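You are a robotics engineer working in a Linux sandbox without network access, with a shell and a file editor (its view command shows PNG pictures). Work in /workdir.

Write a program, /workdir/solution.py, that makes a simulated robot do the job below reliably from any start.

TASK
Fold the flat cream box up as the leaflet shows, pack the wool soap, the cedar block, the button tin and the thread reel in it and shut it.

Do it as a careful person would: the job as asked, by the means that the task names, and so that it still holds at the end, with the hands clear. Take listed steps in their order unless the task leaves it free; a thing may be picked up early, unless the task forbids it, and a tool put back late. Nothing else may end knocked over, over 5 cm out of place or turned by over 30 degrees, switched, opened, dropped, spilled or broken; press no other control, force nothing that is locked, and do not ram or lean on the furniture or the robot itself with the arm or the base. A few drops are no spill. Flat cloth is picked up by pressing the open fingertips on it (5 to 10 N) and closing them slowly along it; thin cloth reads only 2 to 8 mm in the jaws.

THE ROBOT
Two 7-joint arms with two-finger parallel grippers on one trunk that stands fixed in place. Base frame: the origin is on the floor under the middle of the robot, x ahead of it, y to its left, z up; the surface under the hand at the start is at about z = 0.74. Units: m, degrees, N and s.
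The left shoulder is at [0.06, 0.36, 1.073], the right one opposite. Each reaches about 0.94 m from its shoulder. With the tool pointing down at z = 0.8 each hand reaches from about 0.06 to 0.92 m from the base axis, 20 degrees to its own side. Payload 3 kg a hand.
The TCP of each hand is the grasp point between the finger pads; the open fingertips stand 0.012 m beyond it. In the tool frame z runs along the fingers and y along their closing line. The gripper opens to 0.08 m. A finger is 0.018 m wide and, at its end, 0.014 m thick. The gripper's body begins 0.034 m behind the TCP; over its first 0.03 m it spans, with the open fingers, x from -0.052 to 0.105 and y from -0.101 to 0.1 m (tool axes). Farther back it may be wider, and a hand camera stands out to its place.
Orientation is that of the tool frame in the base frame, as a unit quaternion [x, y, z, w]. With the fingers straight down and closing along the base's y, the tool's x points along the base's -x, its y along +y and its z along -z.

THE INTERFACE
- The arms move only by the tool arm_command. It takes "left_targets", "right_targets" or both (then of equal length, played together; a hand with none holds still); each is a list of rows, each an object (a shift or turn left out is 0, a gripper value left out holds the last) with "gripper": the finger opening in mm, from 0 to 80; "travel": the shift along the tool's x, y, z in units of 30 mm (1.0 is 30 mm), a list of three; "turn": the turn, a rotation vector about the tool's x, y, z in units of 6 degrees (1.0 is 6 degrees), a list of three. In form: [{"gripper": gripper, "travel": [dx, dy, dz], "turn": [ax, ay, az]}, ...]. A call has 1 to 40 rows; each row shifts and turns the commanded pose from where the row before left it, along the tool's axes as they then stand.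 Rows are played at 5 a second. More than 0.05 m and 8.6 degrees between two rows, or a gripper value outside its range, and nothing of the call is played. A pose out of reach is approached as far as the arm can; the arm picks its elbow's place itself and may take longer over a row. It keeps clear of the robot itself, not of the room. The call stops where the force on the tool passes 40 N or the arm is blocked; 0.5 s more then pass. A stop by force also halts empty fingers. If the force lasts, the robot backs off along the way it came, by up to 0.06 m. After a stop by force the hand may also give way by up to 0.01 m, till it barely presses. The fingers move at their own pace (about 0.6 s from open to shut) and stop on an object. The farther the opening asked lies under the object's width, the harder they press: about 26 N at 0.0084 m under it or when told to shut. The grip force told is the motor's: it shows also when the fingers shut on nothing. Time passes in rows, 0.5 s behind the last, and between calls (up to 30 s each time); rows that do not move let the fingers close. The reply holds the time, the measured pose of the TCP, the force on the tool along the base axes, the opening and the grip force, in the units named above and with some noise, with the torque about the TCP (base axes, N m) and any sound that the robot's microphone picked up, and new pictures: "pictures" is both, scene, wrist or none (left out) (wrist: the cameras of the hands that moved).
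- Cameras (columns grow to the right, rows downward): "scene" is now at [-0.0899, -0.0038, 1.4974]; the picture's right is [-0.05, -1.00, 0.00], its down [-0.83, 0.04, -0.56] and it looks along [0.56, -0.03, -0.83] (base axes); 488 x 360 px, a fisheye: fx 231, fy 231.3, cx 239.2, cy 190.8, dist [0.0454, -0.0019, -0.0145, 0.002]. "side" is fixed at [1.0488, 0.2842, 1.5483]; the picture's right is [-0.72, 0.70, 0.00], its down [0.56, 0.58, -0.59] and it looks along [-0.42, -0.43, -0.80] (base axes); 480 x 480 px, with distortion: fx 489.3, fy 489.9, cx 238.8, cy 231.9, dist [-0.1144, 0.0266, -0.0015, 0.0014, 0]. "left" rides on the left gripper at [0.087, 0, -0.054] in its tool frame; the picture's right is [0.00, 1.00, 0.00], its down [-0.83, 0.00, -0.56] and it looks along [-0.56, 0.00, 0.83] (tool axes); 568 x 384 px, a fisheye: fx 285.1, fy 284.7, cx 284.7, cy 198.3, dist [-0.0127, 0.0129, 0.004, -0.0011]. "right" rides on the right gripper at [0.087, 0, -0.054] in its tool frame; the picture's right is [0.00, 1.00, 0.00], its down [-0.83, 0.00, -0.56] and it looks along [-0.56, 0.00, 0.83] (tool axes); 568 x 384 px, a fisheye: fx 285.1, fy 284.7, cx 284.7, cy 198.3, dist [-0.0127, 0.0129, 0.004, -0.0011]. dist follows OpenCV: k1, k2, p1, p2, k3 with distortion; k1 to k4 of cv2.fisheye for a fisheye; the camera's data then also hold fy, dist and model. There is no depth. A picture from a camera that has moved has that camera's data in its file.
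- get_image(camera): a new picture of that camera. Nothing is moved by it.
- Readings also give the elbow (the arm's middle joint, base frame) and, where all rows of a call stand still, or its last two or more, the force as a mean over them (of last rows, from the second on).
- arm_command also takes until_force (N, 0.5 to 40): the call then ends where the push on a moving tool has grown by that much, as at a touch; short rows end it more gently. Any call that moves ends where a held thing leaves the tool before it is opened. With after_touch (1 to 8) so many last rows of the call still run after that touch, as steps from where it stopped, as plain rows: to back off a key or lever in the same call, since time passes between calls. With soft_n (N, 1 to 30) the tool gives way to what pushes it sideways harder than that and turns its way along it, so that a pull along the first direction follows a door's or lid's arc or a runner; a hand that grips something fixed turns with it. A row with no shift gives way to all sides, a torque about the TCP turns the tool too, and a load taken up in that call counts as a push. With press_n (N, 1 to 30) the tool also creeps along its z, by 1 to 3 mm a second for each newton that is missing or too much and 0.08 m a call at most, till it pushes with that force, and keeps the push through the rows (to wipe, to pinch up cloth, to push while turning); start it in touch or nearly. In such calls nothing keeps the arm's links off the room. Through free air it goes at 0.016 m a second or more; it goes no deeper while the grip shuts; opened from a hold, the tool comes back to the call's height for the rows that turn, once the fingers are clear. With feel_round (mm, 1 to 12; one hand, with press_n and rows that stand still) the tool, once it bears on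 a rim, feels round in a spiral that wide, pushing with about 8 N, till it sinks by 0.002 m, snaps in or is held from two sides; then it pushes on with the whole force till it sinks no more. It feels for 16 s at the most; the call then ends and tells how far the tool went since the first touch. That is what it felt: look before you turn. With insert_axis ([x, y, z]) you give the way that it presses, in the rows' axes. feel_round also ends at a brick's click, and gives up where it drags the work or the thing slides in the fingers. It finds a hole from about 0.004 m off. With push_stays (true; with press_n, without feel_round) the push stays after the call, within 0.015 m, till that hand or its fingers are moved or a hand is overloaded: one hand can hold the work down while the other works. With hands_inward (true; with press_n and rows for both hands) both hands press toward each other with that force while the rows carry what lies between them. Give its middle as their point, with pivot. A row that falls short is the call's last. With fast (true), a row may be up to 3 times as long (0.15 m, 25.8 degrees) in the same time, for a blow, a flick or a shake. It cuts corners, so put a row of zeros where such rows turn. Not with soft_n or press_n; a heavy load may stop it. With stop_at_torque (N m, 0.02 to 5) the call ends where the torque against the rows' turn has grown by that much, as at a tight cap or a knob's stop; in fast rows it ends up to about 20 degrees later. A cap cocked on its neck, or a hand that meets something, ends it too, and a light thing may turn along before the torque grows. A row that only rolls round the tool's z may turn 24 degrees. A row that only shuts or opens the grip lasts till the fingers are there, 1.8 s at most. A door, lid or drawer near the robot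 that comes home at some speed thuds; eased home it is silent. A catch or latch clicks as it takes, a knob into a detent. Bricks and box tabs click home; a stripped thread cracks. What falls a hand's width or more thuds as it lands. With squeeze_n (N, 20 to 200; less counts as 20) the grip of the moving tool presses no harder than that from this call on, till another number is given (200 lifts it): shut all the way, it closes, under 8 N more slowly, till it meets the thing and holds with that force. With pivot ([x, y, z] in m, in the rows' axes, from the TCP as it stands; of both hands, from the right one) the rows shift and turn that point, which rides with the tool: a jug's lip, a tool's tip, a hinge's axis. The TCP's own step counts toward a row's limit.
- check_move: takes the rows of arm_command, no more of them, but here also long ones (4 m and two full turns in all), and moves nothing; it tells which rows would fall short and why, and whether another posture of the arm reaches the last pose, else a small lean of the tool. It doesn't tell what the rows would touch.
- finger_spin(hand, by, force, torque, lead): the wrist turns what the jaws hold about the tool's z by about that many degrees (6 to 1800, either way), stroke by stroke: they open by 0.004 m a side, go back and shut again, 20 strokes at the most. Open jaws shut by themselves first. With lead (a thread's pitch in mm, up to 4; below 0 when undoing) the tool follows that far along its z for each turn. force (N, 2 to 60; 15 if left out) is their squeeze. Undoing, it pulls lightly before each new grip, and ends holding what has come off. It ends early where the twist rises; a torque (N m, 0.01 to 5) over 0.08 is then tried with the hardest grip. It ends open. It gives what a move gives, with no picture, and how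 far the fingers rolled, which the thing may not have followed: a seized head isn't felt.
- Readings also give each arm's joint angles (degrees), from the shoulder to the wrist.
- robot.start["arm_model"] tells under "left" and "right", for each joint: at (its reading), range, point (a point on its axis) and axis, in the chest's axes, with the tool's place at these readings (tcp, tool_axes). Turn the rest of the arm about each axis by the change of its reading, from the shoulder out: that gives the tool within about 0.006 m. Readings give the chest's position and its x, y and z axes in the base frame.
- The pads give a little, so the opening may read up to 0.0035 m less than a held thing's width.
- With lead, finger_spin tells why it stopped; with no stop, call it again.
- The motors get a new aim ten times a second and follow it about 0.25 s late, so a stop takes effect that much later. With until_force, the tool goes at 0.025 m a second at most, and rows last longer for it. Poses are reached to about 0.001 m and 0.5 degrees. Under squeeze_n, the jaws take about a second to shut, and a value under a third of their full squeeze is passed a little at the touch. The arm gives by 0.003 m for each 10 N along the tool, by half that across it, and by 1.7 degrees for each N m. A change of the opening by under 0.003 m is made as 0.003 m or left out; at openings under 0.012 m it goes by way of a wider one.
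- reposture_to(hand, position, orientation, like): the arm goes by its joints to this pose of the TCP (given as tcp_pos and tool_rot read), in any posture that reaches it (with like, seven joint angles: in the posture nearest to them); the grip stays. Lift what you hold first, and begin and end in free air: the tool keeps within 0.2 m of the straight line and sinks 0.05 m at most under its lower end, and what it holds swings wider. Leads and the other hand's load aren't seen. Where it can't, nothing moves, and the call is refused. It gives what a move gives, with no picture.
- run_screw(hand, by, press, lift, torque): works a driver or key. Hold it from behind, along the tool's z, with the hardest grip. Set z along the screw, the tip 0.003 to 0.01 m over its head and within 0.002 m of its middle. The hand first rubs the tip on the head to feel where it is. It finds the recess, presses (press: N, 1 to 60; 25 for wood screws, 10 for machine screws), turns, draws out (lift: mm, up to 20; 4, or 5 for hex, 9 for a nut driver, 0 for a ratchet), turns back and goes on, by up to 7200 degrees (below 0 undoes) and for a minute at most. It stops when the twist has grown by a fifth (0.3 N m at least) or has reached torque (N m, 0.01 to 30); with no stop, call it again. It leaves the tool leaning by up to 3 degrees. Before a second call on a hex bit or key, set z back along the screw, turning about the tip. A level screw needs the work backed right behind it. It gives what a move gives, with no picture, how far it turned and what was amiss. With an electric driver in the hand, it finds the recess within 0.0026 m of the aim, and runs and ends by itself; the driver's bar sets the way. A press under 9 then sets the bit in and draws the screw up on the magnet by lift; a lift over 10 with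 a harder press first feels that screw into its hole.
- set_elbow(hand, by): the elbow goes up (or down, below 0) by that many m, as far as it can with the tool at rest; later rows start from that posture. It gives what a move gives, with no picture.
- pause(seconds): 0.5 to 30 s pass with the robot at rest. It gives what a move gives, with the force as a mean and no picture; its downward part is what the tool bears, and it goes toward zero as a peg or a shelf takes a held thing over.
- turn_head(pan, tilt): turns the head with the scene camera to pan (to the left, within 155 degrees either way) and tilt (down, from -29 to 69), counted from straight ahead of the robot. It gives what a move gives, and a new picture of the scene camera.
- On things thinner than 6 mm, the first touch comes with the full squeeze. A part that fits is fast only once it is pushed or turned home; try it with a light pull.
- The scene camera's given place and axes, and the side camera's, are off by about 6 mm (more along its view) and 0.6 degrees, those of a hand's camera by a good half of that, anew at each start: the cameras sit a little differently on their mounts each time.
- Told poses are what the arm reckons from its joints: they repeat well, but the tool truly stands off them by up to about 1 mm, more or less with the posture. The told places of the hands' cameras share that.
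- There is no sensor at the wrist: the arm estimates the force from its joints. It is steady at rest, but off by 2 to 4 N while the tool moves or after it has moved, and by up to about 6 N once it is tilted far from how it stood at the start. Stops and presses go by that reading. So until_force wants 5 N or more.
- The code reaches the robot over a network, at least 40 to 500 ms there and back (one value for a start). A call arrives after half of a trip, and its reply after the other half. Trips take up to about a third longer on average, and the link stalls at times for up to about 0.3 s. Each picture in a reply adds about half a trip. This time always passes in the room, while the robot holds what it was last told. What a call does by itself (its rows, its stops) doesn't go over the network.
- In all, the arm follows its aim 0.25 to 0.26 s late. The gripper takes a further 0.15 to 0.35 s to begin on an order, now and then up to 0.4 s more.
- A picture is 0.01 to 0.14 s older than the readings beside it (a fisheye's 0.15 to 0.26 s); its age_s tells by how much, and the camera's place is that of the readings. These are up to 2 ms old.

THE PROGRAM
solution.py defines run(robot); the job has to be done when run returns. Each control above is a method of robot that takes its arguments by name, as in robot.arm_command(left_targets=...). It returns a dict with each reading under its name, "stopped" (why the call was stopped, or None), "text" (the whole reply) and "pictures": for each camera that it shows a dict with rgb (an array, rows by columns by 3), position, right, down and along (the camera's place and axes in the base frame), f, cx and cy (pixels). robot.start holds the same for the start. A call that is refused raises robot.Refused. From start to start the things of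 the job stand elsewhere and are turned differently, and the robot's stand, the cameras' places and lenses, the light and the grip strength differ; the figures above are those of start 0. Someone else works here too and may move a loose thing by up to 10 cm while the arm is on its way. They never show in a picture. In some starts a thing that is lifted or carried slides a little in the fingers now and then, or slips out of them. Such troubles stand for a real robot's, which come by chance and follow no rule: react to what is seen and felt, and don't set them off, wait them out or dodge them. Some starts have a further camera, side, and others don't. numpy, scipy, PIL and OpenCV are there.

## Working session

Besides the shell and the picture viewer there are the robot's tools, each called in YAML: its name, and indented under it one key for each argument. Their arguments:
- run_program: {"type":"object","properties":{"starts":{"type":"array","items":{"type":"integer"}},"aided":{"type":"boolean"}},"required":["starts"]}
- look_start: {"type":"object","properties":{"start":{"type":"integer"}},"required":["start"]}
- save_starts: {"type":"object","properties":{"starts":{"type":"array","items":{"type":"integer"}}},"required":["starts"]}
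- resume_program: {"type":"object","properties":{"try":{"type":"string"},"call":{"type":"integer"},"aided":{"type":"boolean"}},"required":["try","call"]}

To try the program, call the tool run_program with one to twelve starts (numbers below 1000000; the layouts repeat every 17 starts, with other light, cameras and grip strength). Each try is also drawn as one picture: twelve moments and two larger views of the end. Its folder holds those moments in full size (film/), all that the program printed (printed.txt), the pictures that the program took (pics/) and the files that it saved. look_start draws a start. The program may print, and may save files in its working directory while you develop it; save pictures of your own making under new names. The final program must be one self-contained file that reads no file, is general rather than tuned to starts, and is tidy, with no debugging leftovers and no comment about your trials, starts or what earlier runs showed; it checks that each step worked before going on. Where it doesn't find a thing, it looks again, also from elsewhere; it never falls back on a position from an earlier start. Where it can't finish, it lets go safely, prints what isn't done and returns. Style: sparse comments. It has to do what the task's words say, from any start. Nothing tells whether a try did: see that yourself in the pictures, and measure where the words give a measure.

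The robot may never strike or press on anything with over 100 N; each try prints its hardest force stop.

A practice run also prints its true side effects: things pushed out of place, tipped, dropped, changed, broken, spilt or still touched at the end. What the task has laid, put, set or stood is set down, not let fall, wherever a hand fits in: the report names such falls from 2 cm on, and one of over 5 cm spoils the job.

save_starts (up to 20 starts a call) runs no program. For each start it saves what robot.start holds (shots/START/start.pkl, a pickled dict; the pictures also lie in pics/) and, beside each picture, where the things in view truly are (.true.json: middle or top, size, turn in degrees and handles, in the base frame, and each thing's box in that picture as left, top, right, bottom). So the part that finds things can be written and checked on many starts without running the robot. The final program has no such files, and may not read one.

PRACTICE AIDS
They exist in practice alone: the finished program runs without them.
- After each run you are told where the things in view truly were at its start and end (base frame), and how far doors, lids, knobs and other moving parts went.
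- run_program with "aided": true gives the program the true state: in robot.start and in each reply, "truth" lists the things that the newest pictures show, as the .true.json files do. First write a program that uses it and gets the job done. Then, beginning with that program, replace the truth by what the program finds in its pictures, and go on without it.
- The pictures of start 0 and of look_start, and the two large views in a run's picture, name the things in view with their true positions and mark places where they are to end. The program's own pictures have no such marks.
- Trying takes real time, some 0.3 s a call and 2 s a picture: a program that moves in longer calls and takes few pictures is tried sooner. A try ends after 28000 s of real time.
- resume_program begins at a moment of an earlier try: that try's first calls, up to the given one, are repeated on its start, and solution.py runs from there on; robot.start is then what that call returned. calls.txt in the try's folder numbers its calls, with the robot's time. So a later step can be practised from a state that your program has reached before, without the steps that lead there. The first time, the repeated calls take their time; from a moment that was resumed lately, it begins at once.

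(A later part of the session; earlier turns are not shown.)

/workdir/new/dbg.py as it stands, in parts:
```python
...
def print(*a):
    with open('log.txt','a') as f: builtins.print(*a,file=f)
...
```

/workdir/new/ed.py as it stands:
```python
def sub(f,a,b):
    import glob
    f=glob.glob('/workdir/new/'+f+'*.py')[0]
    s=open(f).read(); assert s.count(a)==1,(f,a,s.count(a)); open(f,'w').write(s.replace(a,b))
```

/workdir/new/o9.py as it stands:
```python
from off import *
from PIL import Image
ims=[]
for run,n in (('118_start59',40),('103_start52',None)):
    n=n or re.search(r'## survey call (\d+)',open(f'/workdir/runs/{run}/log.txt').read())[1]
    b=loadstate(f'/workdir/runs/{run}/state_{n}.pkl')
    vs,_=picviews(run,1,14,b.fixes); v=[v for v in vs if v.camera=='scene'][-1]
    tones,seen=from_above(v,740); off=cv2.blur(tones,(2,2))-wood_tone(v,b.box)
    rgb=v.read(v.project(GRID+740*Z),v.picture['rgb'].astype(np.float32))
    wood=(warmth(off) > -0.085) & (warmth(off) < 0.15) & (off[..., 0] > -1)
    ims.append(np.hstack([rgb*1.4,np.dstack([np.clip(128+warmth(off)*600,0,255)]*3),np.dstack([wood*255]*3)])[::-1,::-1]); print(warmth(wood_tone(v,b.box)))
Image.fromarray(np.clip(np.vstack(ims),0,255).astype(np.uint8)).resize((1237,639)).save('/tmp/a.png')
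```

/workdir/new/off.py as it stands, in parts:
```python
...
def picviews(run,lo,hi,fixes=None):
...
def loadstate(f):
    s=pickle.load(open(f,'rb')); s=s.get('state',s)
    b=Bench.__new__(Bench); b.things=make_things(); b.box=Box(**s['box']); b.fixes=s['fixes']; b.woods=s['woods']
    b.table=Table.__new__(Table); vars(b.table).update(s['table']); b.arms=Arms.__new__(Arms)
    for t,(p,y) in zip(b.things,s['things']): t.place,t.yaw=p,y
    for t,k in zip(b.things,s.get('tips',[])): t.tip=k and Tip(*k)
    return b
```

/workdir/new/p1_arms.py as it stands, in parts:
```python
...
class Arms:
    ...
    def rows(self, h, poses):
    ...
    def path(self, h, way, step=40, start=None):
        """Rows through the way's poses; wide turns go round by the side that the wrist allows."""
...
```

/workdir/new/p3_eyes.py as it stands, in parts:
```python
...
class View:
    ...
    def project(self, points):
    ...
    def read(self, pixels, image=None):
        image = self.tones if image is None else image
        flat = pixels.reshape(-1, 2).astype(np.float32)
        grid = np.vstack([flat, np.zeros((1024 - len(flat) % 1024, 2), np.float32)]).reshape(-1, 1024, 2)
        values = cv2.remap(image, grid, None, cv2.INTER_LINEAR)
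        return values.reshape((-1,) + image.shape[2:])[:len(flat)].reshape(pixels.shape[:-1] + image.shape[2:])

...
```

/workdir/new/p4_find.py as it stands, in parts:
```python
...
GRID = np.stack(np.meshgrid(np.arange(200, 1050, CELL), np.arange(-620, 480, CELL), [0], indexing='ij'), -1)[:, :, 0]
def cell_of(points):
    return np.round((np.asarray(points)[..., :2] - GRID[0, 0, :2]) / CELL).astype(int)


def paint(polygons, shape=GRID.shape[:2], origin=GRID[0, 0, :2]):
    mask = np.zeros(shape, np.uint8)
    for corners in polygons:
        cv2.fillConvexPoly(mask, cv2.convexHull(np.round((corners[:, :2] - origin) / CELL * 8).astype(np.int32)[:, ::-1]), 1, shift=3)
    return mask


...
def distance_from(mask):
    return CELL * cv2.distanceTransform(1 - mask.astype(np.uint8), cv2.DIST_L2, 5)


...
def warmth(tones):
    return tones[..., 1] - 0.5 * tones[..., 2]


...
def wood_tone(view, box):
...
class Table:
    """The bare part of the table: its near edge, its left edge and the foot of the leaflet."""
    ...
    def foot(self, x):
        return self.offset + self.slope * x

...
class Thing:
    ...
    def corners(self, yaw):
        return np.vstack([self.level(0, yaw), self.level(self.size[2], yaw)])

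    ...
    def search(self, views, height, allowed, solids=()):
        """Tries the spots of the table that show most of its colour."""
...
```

```bash
cd /workdir/new && cat p6_move.py p8_shut.py
```

```text
# ---------------------------------------------------------------- carrying things

WORK_ZONES = ((163, -135, 230), (90, -235, 385))


class Grasp:
    """A way to hold a thing: the hand, its camera's bearing from the thing's length, and its lean.

    A tipped thing is set down with another lean, which lays it flat or nearly so.
    """

    def __init__(self, thing, h, turn, tilt, slack):
        self.thing, self.hand, self.turn, self.tilt = thing, h, turn, tilt
        self.width = thing.size[int(abs(wrap(turn, 180)) < 45)]
        skew = 0 if thing.round else abs(wrap(turn, 90))
        self.opening = min(80, self.width + slack + 0.6 * skew)
        self.rise, flat = 0, tilt
        if thing.tip:
            angle = thing.tip.angle * cs(turn - thing.tip.turn)[0]
            depths = thing.size[[2, thing.tip.turn // 90]] / 2 / (np.abs(cs(angle)) + 1e-6)
            self.rise, flat = thing.tip.middle + depths.min() - thing.size[2], wrap(tilt - angle + 14, 180) - 14
        self.last_tilt = np.clip(flat, -47, 19)
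        self.cost = abs(tilt) + 1.2 * skew + 0.3 * self.width - 5 * slack + 1.5 * abs(flat - self.last_tilt)

    def pose(self, place, yaw, last=False):
        camera, (tilt, rise) = rot(Z, yaw + self.turn) @ X, (self.last_tilt, 0) if last else (self.tilt, self.rise)
        R = lean(camera, tilt) @ upright(camera)
        return place + (5 + rise + np.abs(cs(tilt)) @ (8, 8.5)) * Z - 4 * R[:, 2], R

    def strain(self, pose):
        """How awkward a pose is for the arm."""
        room, turn = leeway({self.hand: pose}), bearing(self.hand, pose[1])
        reach = pose[0] - SHOULDER[self.hand]
        inward = np.degrees(np.arctan2(-reach @ OUTWARD[self.hand], reach[0]))
        if room < 6 or not -112 - min(inward, 30) < turn < 140:
            return np.inf
        return 0.4 * max(0, 45 - room) - 0.01 * room + 0.03 * abs(turn)


def hover(pose, distance=80):
    return pose[0] - distance * pose[1][:, 2], pose[1]


def level_with(pose, other):
    return up(pose, other[0][2] - pose[0][2])


def find_way(bench, grasp, goal, yaw):
    """The hand's poses on the lowest clear way to above the goal, or None."""
    thing, box = grasp.thing, bench.box
    x, y, _ = box.local(thing.place)
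    aside = np.sign(x) * max(abs(x), 175)
    for lift in (10, 28, 49):
        for vias in ([], [(x, 20)], [(aside, y), (aside, 20)]):
            poses = [grasp.pose(box.world((*via, lift)), thing.yaw) for via in [(x, y)] + vias]
            poses += [level_with(grasp.pose(goal, yaw, last), poses[0]) for last in (False, True)]
            rows = bench.arms.path(grasp.hand, poses, 8, poses[0])
            body = (thing.body() + box.world((x, y, lift)) - poses[0][0]) @ poses[0][1]
            if (max(map(grasp.strain, poses)) < np.inf and bench.gap(np.vstack([body @ R.T + p for p, R in rows]), thing) > 4.5
                    and bench.clearance(grasp.hand, rows[::2], grasp.width, thing) > 6):
                return poses[1:]


def rated_grasps(bench, thing, packing):
    """The grasps that the thing can be taken with where it lies, each with its cost."""
    turns = range(0, 180, 30) if thing.round else [0] if packing else (0, 15, 30, 72, 90, 108, 150, 165)
    turns = [thing.tip.turn] if thing.tip else turns
    tilts = (0, -10, -19, 10) + (() if packing else (-29, -38, -47, 19))
    for h, turn, tilt in itertools.product(HANDS, np.r_[turns, np.add(turns, 180)], tilts):
        for slack in (22, 10):
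            grasp = Grasp(thing, h, turn, tilt, slack)
            start = grasp.pose(thing.place, thing.yaw)
            cost = grasp.cost + grasp.strain(start) + 12 * sum(start[1][:, 0] @ camera > 0.8 for camera in thing.snags)
            room = bench.clearance(h, [start], grasp.opening, thing) if cost < np.inf else 0
            if room > slack / 11 and bench.clearance(h, [hover(start, 45), hover(start), up(hover(start), 60)], 80, thing) > 2:
                yield cost + 2 * max(0, 15 - room), grasp
                break


def plan_carry(bench, thing, goals, cameras=None, suits=None):
    """The easiest way to the first goal that has one; cameras tells, by hand, how the hand may face there."""
    grasps = list(rated_grasps(bench, thing, bool(cameras)))
    for goal in goals:
        options = []
        for cost, grasp in grasps:
            if cameras:
                yaws = [np.degrees(np.arctan2(c[1], c[0])) - grasp.turn for c in cameras[grasp.hand]]
            else:
                yaws = thing.yaw + vec(0, -30, 30, -60, 60, -90, 90)
            for yaw in yaws:
                askew = 0.03 * abs(wrap(yaw - thing.yaw)) + 0.25 * abs(wrap(yaw, 180)) * (not thing.round)
                options.append((cost + askew + grasp.strain(grasp.pose(goal, yaw, True)), grasp, yaw))
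        clear = ((grasp, yaw) for cost, grasp, yaw in sorted(options, key=lambda option: option[0]) if cost < np.inf
                 and bench.clearance(grasp.hand, [grasp.pose(goal, yaw, True)], 0 if cameras else grasp.opening, thing) > 2
                 and (not suits or suits(*goal, yaw)))
        for grasp, yaw in itertools.islice(clear, 6):
            way = find_way(bench, grasp, goal, yaw)
            if way:
                return goal, yaw, grasp, way


def sight(bench, thing, views, reach):
    """Finds a thing anew; tells whether it was about where it was expected."""
    def unmoved():
        thing.yaw = yaw + wrap(thing.yaw - yaw, 180) * (not thing.round)
        return np.linalg.norm(thing.place - place) < 14 and abs(thing.yaw - yaw) < 18

    place, yaw = thing.place, thing.yaw
    thing.place, thing.yaw, quality = thing.fit(views, place, reach, bench.solids(thing) + bench.box.solids())
    if quality > thing.sure and unmoved():
        return True
    thing.place, thing.yaw = place, yaw
    bench.inspect(thing)
    return not thing.tip and unmoved()


def carry(bench, thing, goal, yaw, grasp, way):
    """Takes a thing to goal; after any mishap it only finds out where and how the thing then lies."""
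    arms, h, above = bench.arms, grasp.hand, hover(grasp.pose(thing.place, thing.yaw))
    thing.snags.append(above[1][:, 0])
    bench.fly({**IDLE, h: above})
    if not thing.tip and not sight(bench, thing, bench.pictures([h]), 110):
        return
    if np.linalg.norm(arms.aim[h][0] - above[0]) > 10:
        bench.fly({**IDLE, h: above})
    start, end = grasp.pose(thing.place, thing.yaw), grasp.pose(goal, yaw, True)
    arms.go(h, hover(start, 45), hover(start, 45), step=15, grip=grasp.opening)
    if arms.go(h, start, step=5, until_force=12):
        arms.go(h, hover(start), step=15)
        return bench.inspect(thing)
    arms.go(h, start, grip=0)
    try:
        if arms.opening(h) < 12:
            raise Failed('nothing in the fingers')
        arms.go(h, level_with(start, way[0]), step=10, carrying=True)
        arms.go(h, *way, step=22, carrying=True)
        thing.snags = []
    except Failed as trouble:
        print('%s: %s' % (thing.name, trouble))
    if arms.opening(h) > 12:
        arms.go(h, level_with(arms.aim[h], up(end, -1)), step=5, until_force=8, carrying=True)
    arrived = not thing.tip and np.linalg.norm(arms.pose(h)[0] - end[0]) < 5
    thing.place, thing.yaw = goal + (arms.aim[h][0] - end[0]) * (1, 1, 0), yaw * (not thing.round)
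    arms.go(h, arms.aim[h], grip=max(arms.opening(h), grasp.width) + 8)
    arms.go(h, hover(arms.aim[h]), step=14)
    arms.go(h, arms.aim[h], grip=80)
    if arrived:
        sight(bench, thing, bench.pictures([h]), 60)
    else:
        bench.inspect(thing)


def zone(box, half_width, low, high):
    return box.world([(x, y, 0) for x in (-half_width, half_width) for y in (low, high)])


def set_aside(bench, thing, blocked, wanted, suits=None):
    """Takes a thing to a free spot of the table near wanted, if it can to a place and yaw that suit."""
    table, xy = bench.table, GRID[..., :2]
    free = (blocked > thing.radius + 6) & (distance_from(~table.top) > 28) & (table.free > 60)
    free &= xy[..., 1] > table.foot(xy[..., 0]) + 80
    free &= np.minimum(*[np.linalg.norm(xy - SHOULDER[h][:2], axis=2) for h in HANDS]) < 830
    for other in bench.things:
        free &= (other is thing) | (np.linalg.norm(xy - other.place[:2], axis=2) > thing.radius + other.radius + 32)
    spots = []
    for near in [wanted] * 8 + [thing.place] * 6:
        if free.any():
            spots.append(GRID[free][np.linalg.norm(xy[free] - near[:2], axis=1).argmin()] + bench.box.origin * Z)
            free &= np.linalg.norm(xy - spots[-1][:2], axis=2) > 40
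    plan = suits and plan_carry(bench, thing, spots, suits=suits) or plan_carry(bench, thing, spots)
    if not plan:
        raise Failed('there is no way to move the ' + thing.name)
    carry(bench, thing, *plan)


def work_place(bench):
    """Where the blank should lie for both hands to get at all its edges."""
    table = bench.table
    for x in np.arange(np.clip(table.near + 232, 570, 630), 555, -3):
        if bench.front == 'left':
            yaw, wanted, low, high = 180, 55, table.foot(x - 60) + 397, table.left - 85
        else:
            yaw, wanted, low, high = 0, -55, table.foot(x) + 275, table.left - 160
        y = np.clip(wanted, low, high) if low < high else max(high, low - 8)
        far_ears = {h: vec(x + 91, y, 0) + 98 * OUTWARD[h] for h in HANDS}
        if all(np.linalg.norm((far_ears[h] - SHOULDER[h])[:2]) < 744 for h in HANDS):
            break
    return bench.box.but((vec(x, y, 0) - bench.box.origin) * (1, 1, 0), wrap(yaw - bench.box.yaw))


def slide_path(box, goal):
    n = int(max(np.linalg.norm(goal.origin - box.origin) / 8, abs(goal.yaw - box.yaw) / 2)) + 1
    return [box.but((goal.origin - box.origin) * k / n, (goal.yaw - box.yaw) * k / n) for k in range(n + 1)]


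def clear_way(bench):
    """Moves the things out of the blank's way to its work place, and out of the hands' way there."""
    goal = work_place(bench)
    swept = [corners for box in slide_path(bench.box, goal) for corners in box.corners()]
    blocked = distance_from(paint(swept + [zone(goal, *limits) for limits in WORK_ZONES]))
    for moves in range(16):
        in_way = [thing for thing in bench.things if blocked[tuple(cell_of(thing.place))] < thing.radius - 3]
        if not in_way:
            return moves
        attempt(bench, 'clearing the way', set_aside, bench, in_way[0], blocked, in_way[0].place)
    raise Failed('the things could not be moved out of the way')


def slide_blank(bench, goal):
    """Slides the blank under the fingertips of both hands, which also feel the table's height."""
    arms, force = bench.arms, 18
    spots = {bench.front: vec(0, -40, CARD), bench.back: vec(0, 160, CARD)}

    def press(h, box):
        return box.pose(spots[h], upright(bench.side(h)))

    bench.fly({h: up(press(h, bench.box), 25) for h in HANDS})
    arms.both({h: [arms.loaded(h, press(h, bench.box), force * Z)] * 3 for h in HANDS}, step=3)
    height = np.mean([arms.pose(h)[0][2] for h in HANDS]) - TIP - CARD
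    bench.box.origin[2] = goal.origin[2] = np.clip(height, bench.box.origin[2] - 2, bench.box.origin[2] + 2)
    path = slide_path(bench.box, goal)
    drag = {h: 0.4 * force * unit(press(h, bench.box)[0] - press(h, goal)[0]) for h in HANDS}
    arms.play({h: [arms.loaded(h, press(h, box), force * Z + drag[h]) for box in path] for h in HANDS})
    bench.box = goal


def arrange(bench):
    clear_way(bench)
    for _ in range(9):
        bench.look(55)
        goal = work_place(bench)
        if clear_way(bench):
            continue
        off = np.abs(goal.origin - bench.box.origin)
        if off[0] < 8 and off[1] < 5 and abs(goal.yaw - bench.box.yaw) < 3:
            return
        attempt(bench, 'sliding the blank', slide_blank, bench, goal)
    raise Failed('the blank does not slide to its work place')




# ---------------------------------------------------------------- packing and shutting

def lid_point(back, lid, along_lid, flap=None, along_flap=0):
    """(y, z) of a point on the outer face of the lid, or of its flap."""
    point = vec(BACK_Y, CARD / 2) + 39.8 * cs(back) + along_lid * cs(back + lid)
    if flap is None:
        return point + CARD / 2 * cs(back + lid - 90)
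    return point + along_flap * cs(back + lid + flap) + CARD / 2 * cs(back + lid + flap - 90)


class Lid:
    """The back hand works the lid while the front hand holds the box down by its rim."""

    OPENING, TILT = 60, 30
    OVER = ((5, 105), (15, 100), (25, 95), (35, 88), (45, 80), (54, 74))

    def __init__(self, bench):
        self.bench, self.arms, self.box = bench, bench.arms, bench.box
        self.hand, self.holder = bench.back, bench.front
        self.R = upright(toward_robot(self.box))
        self.rim = self.box.pose(vec(0, -66.5, 42), lean(-Y, 40) @ upright(-Y), vec(8.5, 0, TIP))

    def hold(self):
        come_down(self.bench, self.holder, self.rim, 70)
        self.arms.go(self.holder, self.arms.loaded(self.holder, self.rim, 20 * Z), step=4)
        if self.arms.force(self.holder)[2] < 11:
            raise Failed('the rim is not under the fingers')

    def on_flap(self, angle, out=0, height=14):
        tilt = np.interp(angle, [0, 25, 90], [15, 12, -32])
        point = vec(BACK_Y, CARD / 2) + 161.5 * cs(angle) + height * cs(90 - tilt) + out * cs(-tilt)
        return self.box.pose(vec(0, *point), lean(Y, tilt) @ self.R)

    def raise_back(self):
        """Swings the lid up by its flap and holds it there till the back wall's crease has set."""
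        arms, h, start = self.arms, self.hand, max(self.box.angles['back wall'], 0)
        self.hold()
        come_down(self.bench, h, self.on_flap(start, 6, 24), 44)
        arms.go(h, self.on_flap(start, 6, 16), self.on_flap(start) + (24,), self.on_flap(start) + (0,), step=12)
        arms.go(h, *map(self.on_flap, np.linspace(start, 80, 20)))
        arms.wait(15)
        arms.go(h, *map(self.on_flap, np.linspace(76, 50, 7)))
        arms.go(h, self.on_flap(50), grip=50)
        arms.go(h, self.on_flap(50, 0, 70), step=15)

    def behind(self, point, opening, inner=False):
        """The back hand with the outer or inner edge of its forward fingertip at (y, z)."""
        corner = outer_corner(self.R, -Y, opening - 2 * FINGER * inner)
        return self.box.pose(vec(0, *point), lean(Y, self.TILT) @ self.R, corner) + (opening,)

    def astride(self, lid, back=68):
        """One finger holds the back wall upright, and the other bears on the lid."""
        inner = 90 - lid <= self.TILT
        y = back - (self.OPENING + FINGER * (not inner)) * cs(self.TILT)[0]
        c, s = cs(90 - lid)
        return self.behind((y, 41.3 + (CARD / 2 + (BACK_Y - y) * s) / c), self.OPENING, inner)

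    def before(self, point, tilt=26):
        return self.box.pose(vec(0, *point), lean(-Y, tilt) @ upright(-Y), vec(-8.5, 0, TIP))

    def tuck(self, lid, flap, along, ahead):
        return self.before(lid_point(90, lid, 121, flap, along) + (ahead, 0))

    def bring_over(self):
        arms, h, back, lid = self.arms, self.hand, self.box.angles['back wall'], self.box.angles['lid']
        self.hold()
        if lid < 60:
            arms.glide({h: [up(self.behind(lid_point(back, lid, 215), 0), 30), self.behind(lid_point(back - 7, lid, 175), 0)]})
            along = np.interp(lid, *zip(*self.OVER))
            arms.go(h, *[self.behind(lid_point(angle, lid, along), 0) for angle in np.linspace(back - 7, 85, 6)], step=20)
            arms.go(h, *[self.behind(lid_point(90, max(angle, lid), min(along, radius)), self.OPENING)
                         for angle, radius in self.OVER], step=12)
        else:
            come_down(self.bench, h, self.astride(lid - 4, 76), self.OPENING)
        arms.go(h, self.astride(max(lid, 58), 71), self.astride(max(lid, 63), 70), step=5)
        if arms.force(self.holder)[2] < 11:
            raise Failed('the box slid from under the fingers')

    def tuck_in(self):
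        """The front hand keeps the flap bent while the lid comes down, till its tip is inside the box."""
        arms, h, holder = self.arms, self.hand, self.holder
        start = max(60, self.box.angles['lid'] - 3)
        along = np.interp(start, [60, 77, 80], [18, 14, 11])
        arms.go(holder, up(self.rim, 2), self.before((-85, 58), 40), self.before((-90, 220 - 2 * start), 28), step=12)
        arms.go(holder, *[self.tuck(start, flap, along, ahead)
                          for flap, ahead in ((40, 0), (55, 0), (70, 0), (85, 1), (95, 2), (100, 3.5))], step=6)
        for lid, lead, along in ((65, 2.5, 17), (70, 3, 16), (74, 3.5, 15), (77, 4, 14), (80, 4.5, 11)):
            if lid > start:
                arms.play({h: line(arms.aim[h], self.astride(lid + lead), 1.5),
                           holder: line(arms.aim[holder], self.tuck(lid, 100, along, 4), 3)})
        arms.go(holder, self.before((-60, 54)), self.before((-85, 62), 30), step=4)

    def press(self):
        arms, h = self.arms, self.hand
        arms.go(h, self.astride(88), self.astride(93), step=2)
        arms.wait(10)
        arms.go(h, self.astride(90, 71), self.astride(80, 74), step=2)
        arms.go(h, up(arms.aim[h], 80), step=8)


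def raise_back_wall(bench):
    persist(bench, 'raising the back wall', 40, {'back wall': (0, 93), 'flap': (36, 60)},
            lambda angles: angles['back wall'] > 30, lambda count: Lid(bench).raise_back(), 4)


def wall_gap(box, points):
    x, y, _ = box.local(points).T
    return min(80 - np.abs(x).max(), y.min() + 58, 67 - y.max())


def is_packed(box, thing):
    return thing.body()[:, 2].max() < 37 and wall_gap(box, thing.body() + thing.place) > -3


def is_astray(box, thing):
    askew = abs(wrap(thing.yaw - box.yaw, 180)) * (not thing.round)
    return thing.tip or askew > 15 or np.linalg.norm(box.local(thing.place) - thing.slot) > 10


def free_slots(bench, thing):
    """Its own place in the box, or the nearest ones that no other thing takes up."""
    box, shape = bench.box, thing.skin()[0] @ bench.box.axes.T
    shifts = sorted(itertools.product(range(-84, 85, 7), range(-70, 71, 7), [0]), key=np.linalg.norm)
    places = [box.world(thing.slot + shift) for shift in shifts]
    return [place for place in places
            if wall_gap(box, shape + place) > 9 and gap_to(bench.solids(thing), shape + place) > 3][:12]


def plan_packing(bench, thing):
    x, y, _ = bench.box.axes.T
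    cameras = {bench.front: [-y], bench.back: []} if thing.round else dict.fromkeys(HANDS, (x, -x))
    slots = free_slots(bench, thing)
    crowded = any(is_packed(bench.box, other) and is_astray(bench.box, other) for other in bench.things if other is not thing)
    return None if thing.tip else plan_carry(bench, thing, slots if crowded else slots[:1], cameras)


def pack_thing(bench, thing):
    """Takes a thing to its place in the box, or else to a spot from where that can be done."""
    @functools.lru_cache(None)
    def can_pack_from(*lie):
        now = thing.place, thing.yaw, thing.tip
        thing.place, thing.yaw, thing.tip = vec(*lie[:3]), lie[3], None
        plan = plan_packing(bench, thing)
        thing.place, thing.yaw, thing.tip = now
        return bool(plan)

    box, plan = bench.box, plan_packing(bench, thing)
    if plan:
        return carry(bench, thing, *plan)
    beside = box.world((np.sign(box.local(thing.place)[0]) * 150, -70, 0))
    blocked = distance_from(paint(box.corners() + [zone(box, 125, -100, 250)]))
    thing.stations.append(thing.place)
    for station in thing.stations:
        blocked[np.linalg.norm(GRID[..., :2] - station[:2], axis=2) < 25] = 0
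    set_aside(bench, thing, blocked, beside, can_pack_from)


def pack(bench):
    tidied = []
    for _ in range(24):
        left = [thing for thing in bench.things if not is_packed(bench.box, thing)]
        if not left:
            return
        strays = [thing for thing in bench.things if thing not in left and is_astray(bench.box, thing) and tidied.count(thing) < 2]
        tidied += strays[:1]
        first = (strays + left)[0]
        attempt(bench, 'packing the ' + first.name, pack_thing, bench, first)
        views = bench.look(40, {'back wall': (21, 54)})
        for thing in bench.things:
            if is_packed(bench.box, thing) and not thing.tip:
                sight(bench, thing, views, 30)
    raise Failed('the %s is not in the box' % left[0].name)


def shut(bench):
    def action(count):
        lid = Lid(bench)
        lid.bring_over()
        if bench.box.angles['back wall'] + bench.box.angles['lid'] < 171:
            lid.tuck_in()
        lid.press()

    persist(bench, 'shutting the lid', 40, {'back wall': (0, 93), 'lid': (0, 96)},
            lambda angles: angles['back wall'] > 82 and angles['back wall'] + angles['lid'] > 177, action, 4)


# ---------------------------------------------------------------- the job

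STEPS = (('finding the box and the things', Bench.survey), ('laying the blank out', arrange),
         ('the side walls', fold_sides), ('the ears', fold_ears), ('the front wall', fold_front),
         ("the lid's wings", fold_wings), ("the lid's flap", fold_flap), ('the back wall', raise_back_wall),
         ('packing', pack), ('shutting the lid', shut))


def run(robot):
    bench = Bench(robot)
    for done, (_, step) in enumerate(STEPS):
        try:
            step(bench)
        except (Failed, Lost, robot.Refused) as trouble:
            print('Stopped: %s. Not done: %s.' % (trouble, ', '.join(name for name, _ in STEPS[done:])))
            break
    try:
        bench.fly(IDLE)
    except (Failed, robot.Refused) as trouble:
        print('The hands could not be drawn back: %s' % trouble)
```

```bash
cd /workdir/new && cat p7_fold.py
```

```text
# ---------------------------------------------------------------- folding

def wall_point(angle, radius):
    """(outward, up) of a point on the outer face of a panel folded up from the table."""
    c, s = cs(angle)
    return vec(radius * c + CARD / 2 * s, radius * s + CARD / 2 * (1 - c))


def outer_corner(R, direction, opening=0, x=0):
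    """The tool point at the outer edge of the fingertip that lies toward direction."""
    return vec(x, (FINGER + opening / 2) * np.sign(R[:, 1] @ direction), TIP)


def toward_robot(box):
    return -X * np.sign(box.axes[0, 0])


def come_down(bench, h, pose, opening):
    """Brings a hand from its own end of the box to just above pose."""
    arms = bench.arms
    arms.glide({h: [(pose[0] + bench.box.axes @ (40 * bench.side(h)) + 110 * Z, pose[1], opening), up(pose, 55), up(pose, 55)]})
    if arms.go(h, up(pose, 8), step=5, until_force=12):
        raise Failed('something is in the way')


def pin(bench, h, x, y, tilt, opening=80, force=26, against=0 * X):
    """Holds the card down with a leaning hand's fingertips."""
    arms, box, side = bench.arms, bench.box, bench.side(h)
    pose = box.pose(vec(x, y, CARD), lean(side, tilt) @ upright(side), vec(8, 0, TIP))
    come_down(bench, h, pose, opening)
    arms.go(h, arms.loaded(h, pose, force * Z), arms.loaded(h, pose, force * Z + box.axes @ against), step=3)
    if arms.force(h)[2] < 0.4 * force:
        raise Failed('the card is not under the fingers')


class Fold:
    """Folds a flat panel up: a finger's side lifts its edge by friction, then pushes it over from behind."""

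    def __init__(self, bench, h, name, length, camera, places, leans=(14, 20), opening=0):
        self.bench, self.arms, self.box, self.hand = bench, bench.arms, bench.box, h
        panel = PANELS[NAMES.index(name)]
        self.hinge, self.out, self.length = panel.hinge * (1, 1, 0), panel.out, length
        self.camera, self.places, self.leans, self.opening = camera, places, leans, opening
        self.corner = outer_corner(upright(camera), -self.out, opening, 8)
        self.shift = 0

    def pose(self, grip, point, tilt):
        tilt = min(tilt, 0.4 * tilt) if self.opening else tilt
        R = lean(self.out, tilt) @ lean(self.camera, self.leans[grip]) @ upright(self.camera)
        return self.box.pose(self.hinge + self.places[grip] + (point[0] + self.shift) * self.out + point[1] * Z, R, self.corner)

    def on_edge(self, grip, angle, tilt, push, drop=0, down=0):
        point = wall_point(angle, self.length) - drop * cs(90 - tilt)
        force = self.box.axes @ (vec(self.out, Z).T @ cs(angle)) * push + down * Z
        return self.arms.loaded(self.hand, self.pose(grip, point, tilt), force)

    def key_poses(self):
        return [self.pose(0, (self.length + 8, 0), -3), self.pose(0, (self.length + 4, 22), 6),
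                self.pose(1, (self.length + 2, 20), 10), self.pose(1, wall_point(150, 0.72 * self.length), 0)]

    def feel_edge(self, pushes):
        arms, h = self.arms, self.hand
        start = self.pose(0, (self.length + 4, 0), -3)
        come_down(self.bench, h, start, self.opening)
        arms.go(h, up(start, 2), arms.loaded(h, start, 3 * Z), step=5)
        for push in pushes:
            arms.go(h, self.on_edge(0, 0, -3, push, down=3), step=3)
            p, R = arms.pose(h)
            off = (self.box.local(p + R @ self.corner) - self.hinge) @ self.out - self.shift - self.length
            self.shift += off
            if push == pushes[-1] and off > -0.8:
                return
        raise Failed('the edge is not where it was seen')

    def lift(self, push):
        """Tells whether the edge stayed on the finger."""
        arms, h = self.arms, self.hand
        self.feel_edge((7, push, push, push))
        arms.go(h, *[self.on_edge(0, angle, np.interp(angle, [8, 42], [-3, 8]), push) for angle in range(4, 47, 6)])
        held = arms.lag(h) @ self.box.axes @ self.out > 2
        arms.go(h, self.pose(0, (self.length + 4, 22), 5), self.pose(1, (self.length + 6, 14), 0))
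        return held

    def push_over(self, start, top, dwell):
        arms, h, length = self.arms, self.hand, self.length
        x, z = wall_point(start, length)
        drop = np.clip(z - 1, 0, 0.36 * length)
        behind, way = self.pose(1, (x + 6, z - drop), 0), []
        if np.linalg.norm(behind[0] - arms.aim[h][0]) > 25:
            come_down(self.bench, h, behind, self.opening)
        arms.go(h, behind, behind, behind, self.on_edge(1, start, 0, 7, drop), step=3)
        for angle in np.arange(start, min(85, top), 7):
            way.append(self.on_edge(1, angle, np.interp(angle, [20, 45, 60, 90], [0, 10, 10, 0]),
                                    np.interp(angle, [35, 70], [9, 0]), np.interp(angle, [45, 75], [drop, 0.28 * length])))
        for angle in np.linspace(min(92, top), top, int(max(top - 92, 0) / 8) + 2):
            force = self.box.axes @ (vec(self.out, Z).T @ cs(angle - 90)) * np.interp(angle, [92, 140], [4, 8])
            way.append(arms.loaded(h, self.pose(1, wall_point(angle, 0.72 * length), 0), force))
        arms.go(h, *way, step=8)
        arms.wait(dwell)
        back = [self.pose(1, wall_point(angle, 0.72 * length), 0) for angle in np.linspace(top, 60, 6)]
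        arms.go(h, *back, self.pose(1, (0.8 * length, 55), 0))


def persist(bench, what, focus, creases, done, action, tries=7):
    """Repeats an action till a look at the box shows that it has worked."""
    for count in range(tries + 1):
        if count or focus != bench.focus:
            bench.look(focus, creases if count else ())
        if done(bench.box.angles):
            return
        if count < tries:
            attempt(bench, what, action, count)
    raise Failed(what + ' did not work')


def fold_panel(bench, name, focus, stances, goal, top=160, dwell=10, push=12):
    """stances gives the choice of (fold, pinning hand, where it pins, its opening)."""
    def room(stance):
        fold, holder, (x, y), _ = stance
        side = bench.side(holder)
        pinned = bench.box.pose(vec(x, y, CARD), lean(side, 21) @ upright(side))
        return min(leeway({fold.hand: pose, holder: pinned}) for pose in fold.key_poses())

    def action(count):
        fold, holder, (x, y), opening = max(stances(), key=room)
        angle = bench.box.angles[name]
        pin(bench, holder, x, y, 21, opening, 28, -4.5 * fold.out)
        if angle > 9 or fold.lift(push + min(count, 3)):
            fold.push_over(angle if angle > 9 else 15, top + 4 * (angle > goal - 15), dwell)

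    ears = {child.name: (-36, 6) for child in PANELS if child.parent == name}
    persist(bench, 'folding the ' + name, focus, {name: (0, 108), **ears}, lambda angles: angles[name] > goal, action)


def fold_sides(bench):
    for s, side in SIDES.items():
        def stances():
            return [(Fold(bench, h, side + ' side', SIDE_HEIGHT, bench.side(h), (12 * bench.side(h), 42 * bench.side(h))),
                     holder, (-14 * s, 50 * bench.side(holder)[1]), 80) for h, holder in (HANDS, HANDS[::-1])]

        fold_panel(bench, side + ' side', 0, stances, 82)


def sweep_ear(bench, h, s, top=155):
    """A fingertip swings the ear at this hand's end of a side wall round into the box."""
    arms, box, end = bench.arms, bench.box, bench.side(h)
    c, n = cs(box.angles[SIDES[s] + ' side'])
    along, inward = vec(s * c, 0, n), vec(-s * n, 0, c)

    def pose(angle, gap=0, height=None):
        ear, face = vec(end, inward).T @ cs(angle), vec(end, inward).T @ cs(angle + 90)
        radius = np.interp(angle, [-40, 0, 55, 90, 150], [24, 35, 35, 28, 30])
        radius -= vec(12, 8.5, 0) * np.clip(2 * face, -1, 1) @ ear
        point = s * SIDE_X * X + EAR_Y * end + 14 * along + radius * ear - (1.5 + gap + np.abs(face) @ (12, 8.5, 0)) * face
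        point[2] = height or np.interp(angle, [40, 115], [8, 15])
        return box.pose(point, lean(s * X, np.interp(angle, [40, 80], [9, 0])) @ lean(end, 10) @ upright(end))

    come_down(bench, h, pose(-45, 6), 0)
    arms.go(h, pose(-45, 6), *map(pose, np.linspace(-35, top, 15)), step=12)
    arms.wait(3)
    arms.go(h, *map(pose, np.linspace(top, 60, 5)), pose(60, height=65))


def straighten(bench, h, s):
    """Nudges a side wall upright."""
    end = bench.side(h)
    R, corner = lean(end, 10) @ upright(end), outer_corner(upright(end), -s * X, x=8)
    way = [(97, 60), (97, 29), (86, 29), (81, 29), (81, 29), (92, 29), (92, 60)]
    bench.arms.go(h, *[bench.box.pose(vec(s * x, 35 * end[1], z), R, corner) for x, z in way], step=12)


def fold_ears(bench):
    for end, h, holder, hold in ((' back ear', bench.back, bench.front, (-58, 14, 70)),
                                 (' front ear', bench.front, bench.back, (130, 12, 80))):
        def action(count):
            pin(bench, holder, 0, *hold, force=20)
            for s, side in SIDES.items():
                if bench.box.angles[side + end] < 80:
                    sweep_ear(bench, h, s, 155 + 3 * min(count, 2))
                    if h == bench.front:
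                        straighten(bench, h, s)

        creases = {side + end: (-36, 120) for side in SIDES.values()}
        persist(bench, 'folding the ears', 0, {**{side + ' side': (72, 100) for side in SIDES.values()}, **creases},
                lambda angles: min(angles[name] for name in creases) >= 80, action, 4)


class Front:
    """Raises the front wall by its far edge and rolls the inner wall over the ears into its slots."""

    LENGTH = FRONT_HEIGHT + RIM_WIDTH + INNER_HEIGHT
    OPENING = 44
    BEND = ((-132.2, 42.4, 0), (-121.6, 49.8, 0), (-106.9, 55.6, 0), (-98, 60.9, 0), (-86.6, 64.9, 3),
            (-75.3, 67, 6), (-65.6, 66.9, 6), (-55.6, 64.9, 5), (-48.5, 61.4, 4))
    ROLL = ((-51, 54, -92), (-46, 47, -85), (-43, 41, -80), (-42, 33, -76), (-42, 26, -73), (-42, 19, -70),
            (-42, 13, -70), (-42, 8, -70), (-47, 8, -69), (-52, 8, -68), (-57, 8, -67), (-60, 8, -65))
    GATHER = ((-85, 27, 32, 50), (-76, 29, 32, 42), (-71, 29, 30, 34), (-71, 28, 18, 28))

    def __init__(self, bench):
        self.bench, self.arms, self.box, self.hand = bench, bench.arms, bench.box, bench.front
        self.R, self.shift = upright(toward_robot(self.box)), 1.7

    def pose(self, y, z, tilt=0, opening=OPENING):
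        return self.box.pose(vec(0, y, z), lean(-Y, tilt) @ self.R, outer_corner(self.R, Y, opening)) + (opening,)

    def on_edge(self, angle, tilt, push, down=0, drop=0):
        x, z = wall_point(angle, self.LENGTH)
        force = self.box.axes @ (vec(-Y, Z).T @ cs(angle)) * push + down * Z
        return self.arms.loaded(self.hand, self.pose(FRONT_Y - x - self.shift, z - drop, tilt), force)

    def edge(self):
        R, t = self.box.frames()[NAMES.index('inner wall')]
        return self.box.local(R @ vec(0, FRONT_Y - self.LENGTH, 0) + t)[1:]

    def lift(self):
        arms, h = self.arms, self.hand
        start = self.pose(FRONT_Y - self.LENGTH - 5, 0, -3)
        come_down(self.bench, h, start, self.OPENING)
        arms.go(h, up(start, 2), arms.loaded(h, start, 3 * Z), step=5)
        for _ in range(3):
            arms.go(h, self.on_edge(0, -3, 7, down=3), step=3)
            p, R = arms.pose(h)
            edge = self.box.local(p + R @ outer_corner(self.R, Y, arms.opening(h)))[1]
            off = FRONT_Y - self.LENGTH - self.shift - edge
            self.shift += off
            if off > -0.8:
                break
        arms.go(h, *[self.on_edge(angle, np.interp(angle, [5, 40], [-3, 10]), np.interp(angle, [20, 45], [7, 5]))
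                     for angle in range(4, 45, 5)])
        arms.go(h, self.pose(-155, 45, 3))

    def bend(self):
        arms, h, (y, z) = self.arms, self.hand, self.edge()
        start, angle = self.pose(y - 6, max(z - 5, 0.5)), np.degrees(np.arctan2(z, FRONT_Y - y))
        come_down(self.bench, h, start, self.OPENING)
        arms.go(h, start, *[self.on_edge(a, 0, 5, drop=5) for a in np.linspace(max(angle, 4), max(angle, 27), 4)], step=8)
        arms.go(h, *[self.pose(*point) for point in self.BEND], step=5)

    def gather(self):
        """Raises a wall that has sprung back half rolled: the outer finger lifts it, the inner one bears on it."""
        x, z = wall_point(min(self.box.angles['front wall'], 50), FRONT_HEIGHT)
        way = [self.box.pose(vec(0, y, height), lean(-Y, tilt) @ self.R, outer_corner(self.R, -Y, opening - 2 * FINGER)) + (opening,)
               for y, height, tilt, opening in ((FRONT_Y - x - 9, max(z - 8, 1), 32, 58),) + self.GATHER]
        come_down(self.bench, self.hand, way[0], way[0][2])
        for pose in way:
            self.arms.go(self.hand, pose, step=4)

    def roll(self, first):
        arms, h, holder = self.arms, self.hand, self.bench.back
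        p, R = arms.pose(holder)
        arms.go(holder, *[(p + self.box.axes @ step, R) for step in ((0, 0, 4), (0, 35, 8), (0, 70, 70))], step=20)
        for inner, z, outer in self.ROLL[first:]:
            arms.go(h, self.pose(inner + FINGER, z, 0, inner - outer), step=4)
            if arms.force(h)[2] > 20:
                arms.go(h, up(arms.pose(h), 2), grip=60)
                raise Failed('the inner wall has caught on something')

    def latch(self):
        """Drags the pinched inner wall down into its slots; tells whether its tabs clicked."""
        arms, h = self.arms, self.hand
        pinch, clicks = arms.aim[h], arms.reply['text'].count('click')
        for force in (12, 20, 26, 30):
            if clicks < 2:
                arms.go(h, arms.loaded(h, up(pinch, -4), force * Z), step=3)
                clicks += arms.reply['text'].count('click')
        arms.go(h, up(pinch, -5), step=4)
        arms.go(h, arms.aim[h], grip=60)
        arms.go(h, up(pinch, 62), step=10)
        return clicks >= 2

    def press(self):
        arms, h, rim = self.arms, self.hand, self.box.pose(vec(0, -63, 43), self.R)
        come_down(self.bench, h, up(rim, 3), 0)
        arms.go(h, arms.loaded(h, rim, 14 * Z), step=3)


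def fold_front(bench):
    """The front wall stays upright only once the tabs hold it."""
    def action(count):
        front, angles = Front(bench), bench.box.angles
        pin(bench, bench.back, 0, 52, 24, 0, 24)
        if front.edge()[1] < 5 and angles['front wall'] < 30:
            return front.lift()
        if angles['rim'] + angles['inner wall'] < 70:
            front.bend()
            front.roll(0)
        else:
            front.gather()
            front.roll(5)
        if not front.latch():
            front.press()
        angles.update(TRAY)

    creases = {'front wall': (0, 93), 'rim': (0, 100), 'inner wall': (0, 110)}
    persist(bench, 'rolling the front wall', -30, creases, lambda angles: angles['front wall'] > 84, action, 10)
    bench.box.angles.update(TRAY)


def fold_wings(bench):
    for s, side in SIDES.items():
        def stances():
            return [(Fold(bench, bench.back, side + ' wing', WING_HEIGHT, Y, (187 * Y, 200 * Y)), bench.front, (-14 * s, 126), 80)]

        fold_panel(bench, side + ' wing', 150, stances, 90)


def fold_flap(bench):
    """The flap is left well short of square, so that it springs against the front wall when tucked in."""
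    def stances():
        near = toward_robot(bench.box)
        fold = Fold(bench, bench.back, 'flap', FLAP_HEIGHT, near, (54 * near, 54 * near), (12, 12), 70)
        return [(fold, bench.front, (-14 * near[0], 148), 50)]

    fold_panel(bench, 'flap', 150, stances, 44, 96, 0.5, 14)
```

```bash
cd /workdir/new && python3 o9.py && grep -h "## survey" ../runs/*/log.txt | wc -l; for d in ../runs/*; do s=${d##*start}; l=$(grep -h "## survey.*table" $d/log.txt 2>/dev/null | sed 's/.*table//'); [ -n "$l" ] && echo "$((s%17)) $s ${d##*/} $l"; done | sort -n -k1,1 -k2,2 | awk '!s[$2]++' | cut -d' ' -f1,3-
```

```text
0.36754578
0.2829898
42
0 114_start51  near 328 left 148 foot -332
1 100_start18  near 332 left 196 foot -349
1 102_start35  near 332 left 196 foot -350
1 103_start52  near 332 left 120 foot -354
1 115_start69  near 332 left 196 foot -351
2 099_start19  near 284 left 196 foot -305
3 100_start20  near 284 left 96 foot -480
4 099_start38  near 380 left 248 foot -251
4 114_start55  near 376 left 240 foot -255
4 115_start72  near 376 left 248 foot -252
4 118_start89  near 380 left 244 foot -246
5 100_start22  near 332 left 196 foot -351
5 115_start56  near 332 left 200 foot -347
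5 118_start73  near 332 left 192 foot -351
6 100_start23  near 332 left 184 foot -333
6 115_start57  near 332 left 196 foot -330
7 102_start24  near 336 left 244 foot -268
7 103_start41  near 332 left 244 foot -268
7 115_start58  near 336 left 240 foot -269
8 102_start25  near 288 left 192 foot -309
8 114_start42  near 288 left 196 foot -306
8 118_start59  near 288 left 88 foot -308
9 114_start43  near 332 left 100 foot -387
10 102_start27  near 336 left 100 foot -451
10 114_start44  near 332 left 100 foot -453
11 107_start28  near 284 left 148 foot -326
12 107_start29  near 336 left 96 foot -440
13 107_start30  near 380 left 196 foot -371
14 107_start31  near 332 left 100 foot -386
15 107_start32  near 380 left 248 foot -238
15 114_start49  near 380 left 248 foot -237
15 115_start66  near 380 left 244 foot -238
16 107_start33  near 284 left 244 foot -298
16 118_start67  near 288 left 244 foot -295
```

View /tmp/a.png

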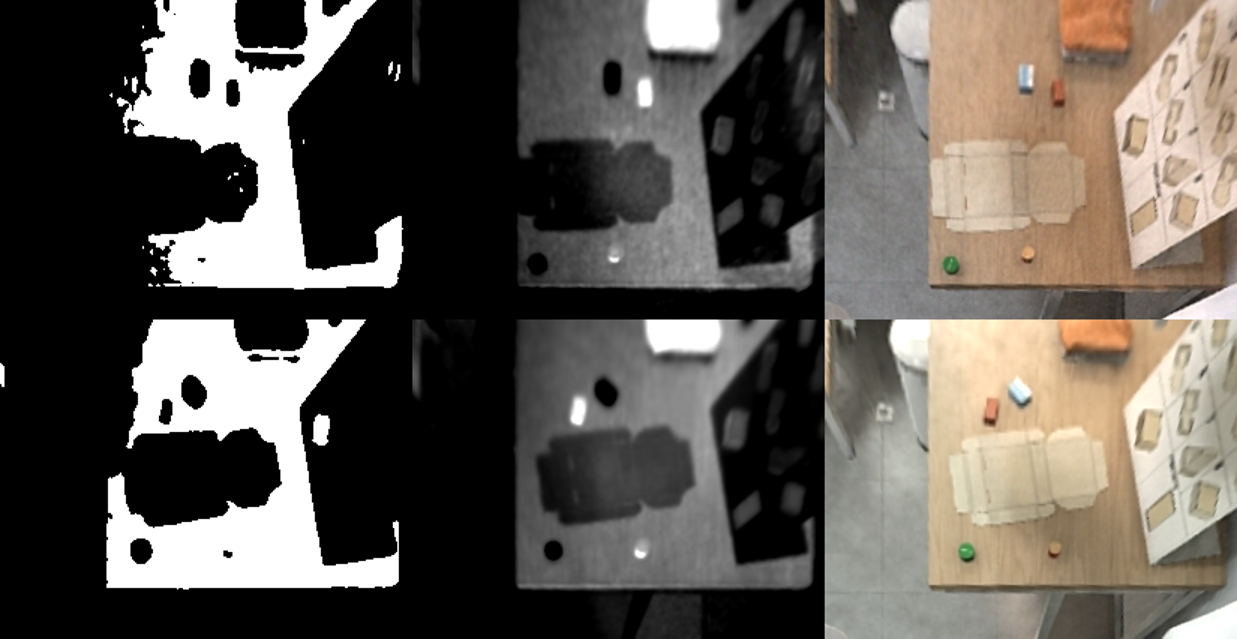

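```bash
cd /workdir/new && python3 - <<'E'
from ed import sub
sub('p4','''        off = cv2.blur(tones, (2, 2)) - wood_tone(view, box)
        wood = (warmth(off) > -0.085) & (warmth(off) < 0.15) & (off[..., 0] > -1)
        bare = cv2.morphologyEx((wood | covered).astype(np.uint8), cv2.MORPH_OPEN, np.ones((3, 3)))
        labels = cv2.connectedComponents(bare, connectivity=4)[1]
        bare = labels == labels[tuple(cell_of(box.origin))]
''','''        off, sheen = cv2.blur(tones, (2, 2)) - wood_tone(view, box), 0
        for _ in range(4):
            wood = (warmth(off) - sheen > -0.085) & (warmth(off) - sheen < 0.15) & (off[..., 0] > -1)
            bare = cv2.morphologyEx((wood | covered).astype(np.uint8), cv2.MORPH_OPEN, np.ones((3, 3)))
            labels = cv2.connectedComponents(bare, connectivity=4)[1]
            bare = labels == labels[tuple(cell_of(box.origin))]
            sheen = (GRID + Z) @ np.linalg.lstsq(GRID[bare & ~covered] + Z, warmth(off)[bare & ~covered], rcond=None)[0]
''')
E
cat > o9.py <<'E'
from off import *
from PIL import Image
import os
ims=[];seen_=set();rows=[]
for d in sorted(glob.glob('/workdir/runs/*')):
    run=d.split('/')[-1]; s=int(run.split('start')[1])
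    if not os.path.exists(d+'/log.txt') or s in seen_: continue
    m=re.search(r'## survey call (\d+).*table(.*)',open(d+'/log.txt').read())
    if not m: continue
    seen_.add(s); rows.append((s%17,s,run,m[1],m[2]))
for l,s,run,n,old in sorted(rows):
    b=loadstate(f'/workdir/runs/{run}/state_{n}.pkl')
    try:
        vs,_=picviews(run,1,20,b.fixes); v=[v for v in vs if v.camera=='scene'][0]
    except Exception as e: print(run,e); continue
    covered = distance_from(paint(b.box.corners())) < 10
    for t in b.things: covered |= np.linalg.norm(GRID[..., :2] - t.place[:2], axis=2) < t.radius + 22
    T=Table(v,b.box,covered)
    print(l,run,old,'| near %.0f left %.0f foot %.0f'%(T.near,T.left,T.foot(600)))
    rgb=v.read(v.project(GRID+740*Z),v.picture['rgb'].astype(np.float32))
    rgb[T.top&(T.free>0)]*=(0.6,1.2,0.6)
    ims.append(rgb[::-1,::-1][:,40:])
while len(ims)%7: ims.append(ims[0]*0)
Image.fromarray(np.clip(np.vstack([np.hstack(ims[i:i+7]) for i in range(0,len(ims),7)]),0,255).astype(np.uint8)).save('/tmp/a.png')
E
python3 o9.py
```

```text
0 114_start51  near 328 left 148 foot -332 | near 332 left 148 foot -332
1 100_start18  near 332 left 196 foot -349 | near 332 left 200 foot -350
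1 102_start35  near 332 left 196 foot -350 | near 332 left 200 foot -350
1 103_start52  near 332 left 120 foot -354 | near 332 left 200 foot -350
1 115_start69  near 332 left 196 foot -351 | near 332 left 196 foot -352
2 099_start19  near 284 left 196 foot -305 | near 284 left 200 foot -305
3 100_start20  near 284 left 96 foot -480 | near 284 left 100 foot -480
4 099_start38  near 380 left 248 foot -251 | near 380 left 248 foot -252
4 114_start55  near 376 left 240 foot -255 | near 380 left 248 foot -252
4 115_start72  near 376 left 248 foot -252 | near 380 left 248 foot -253
4 118_start89  near 380 left 244 foot -246 | near 380 left 244 foot -249
5 100_start22  near 332 left 196 foot -351 | near 332 left 200 foot -352
5 115_start56  near 332 left 200 foot -347 | near 332 left 196 foot -352
5 118_start73  near 332 left 192 foot -351 | near 332 left 196 foot -352
6 100_start23  near 332 left 184 foot -333 | near 332 left 200 foot -333
6 115_start57  near 332 left 196 foot -330 | near 332 left 200 foot -332
7 102_start24  near 336 left 244 foot -268 | near 332 left 248 foot -268
7 103_start41  near 332 left 244 foot -268 | near 332 left 248 foot -270
7 115_start58  near 336 left 240 foot -269 | near 332 left 248 foot -270
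8 102_start25  near 288 left 192 foot -309 | near 284 left 196 foot -308
8 114_start42  near 288 left 196 foot -306 | near 284 left 196 foot -307
8 118_start59  near 288 left 88 foot -308 | near 288 left 192 foot -310
9 114_start43  near 332 left 100 foot -387 | near 332 left 100 foot -391
10 102_start27  near 336 left 100 foot -451 | near 336 left 100 foot -457
10 114_start44  near 332 left 100 foot -453 | near 336 left 100 foot -457
11 107_start28  near 284 left 148 foot -326 | near 284 left 152 foot -324
12 107_start29  near 336 left 96 foot -440 | near 336 left 100 foot -440
13 107_start30  near 380 left 196 foot -371 | near 380 left 196 foot -371
14 107_start31  near 332 left 100 foot -386 | near 332 left 100 foot -386
15 107_start32  near 380 left 248 foot -238 | near 384 left 248 foot -239
15 114_start49  near 380 left 248 foot -237 | near 380 left 244 foot -242
15 115_start66  near 380 left 244 foot -238 | near 384 left 244 foot -239
16 107_start33  near 284 left 244 foot -298 | near 284 left 248 foot -297
16 118_start67  near 288 left 244 foot -295 | near 284 left 244 foot -296
```

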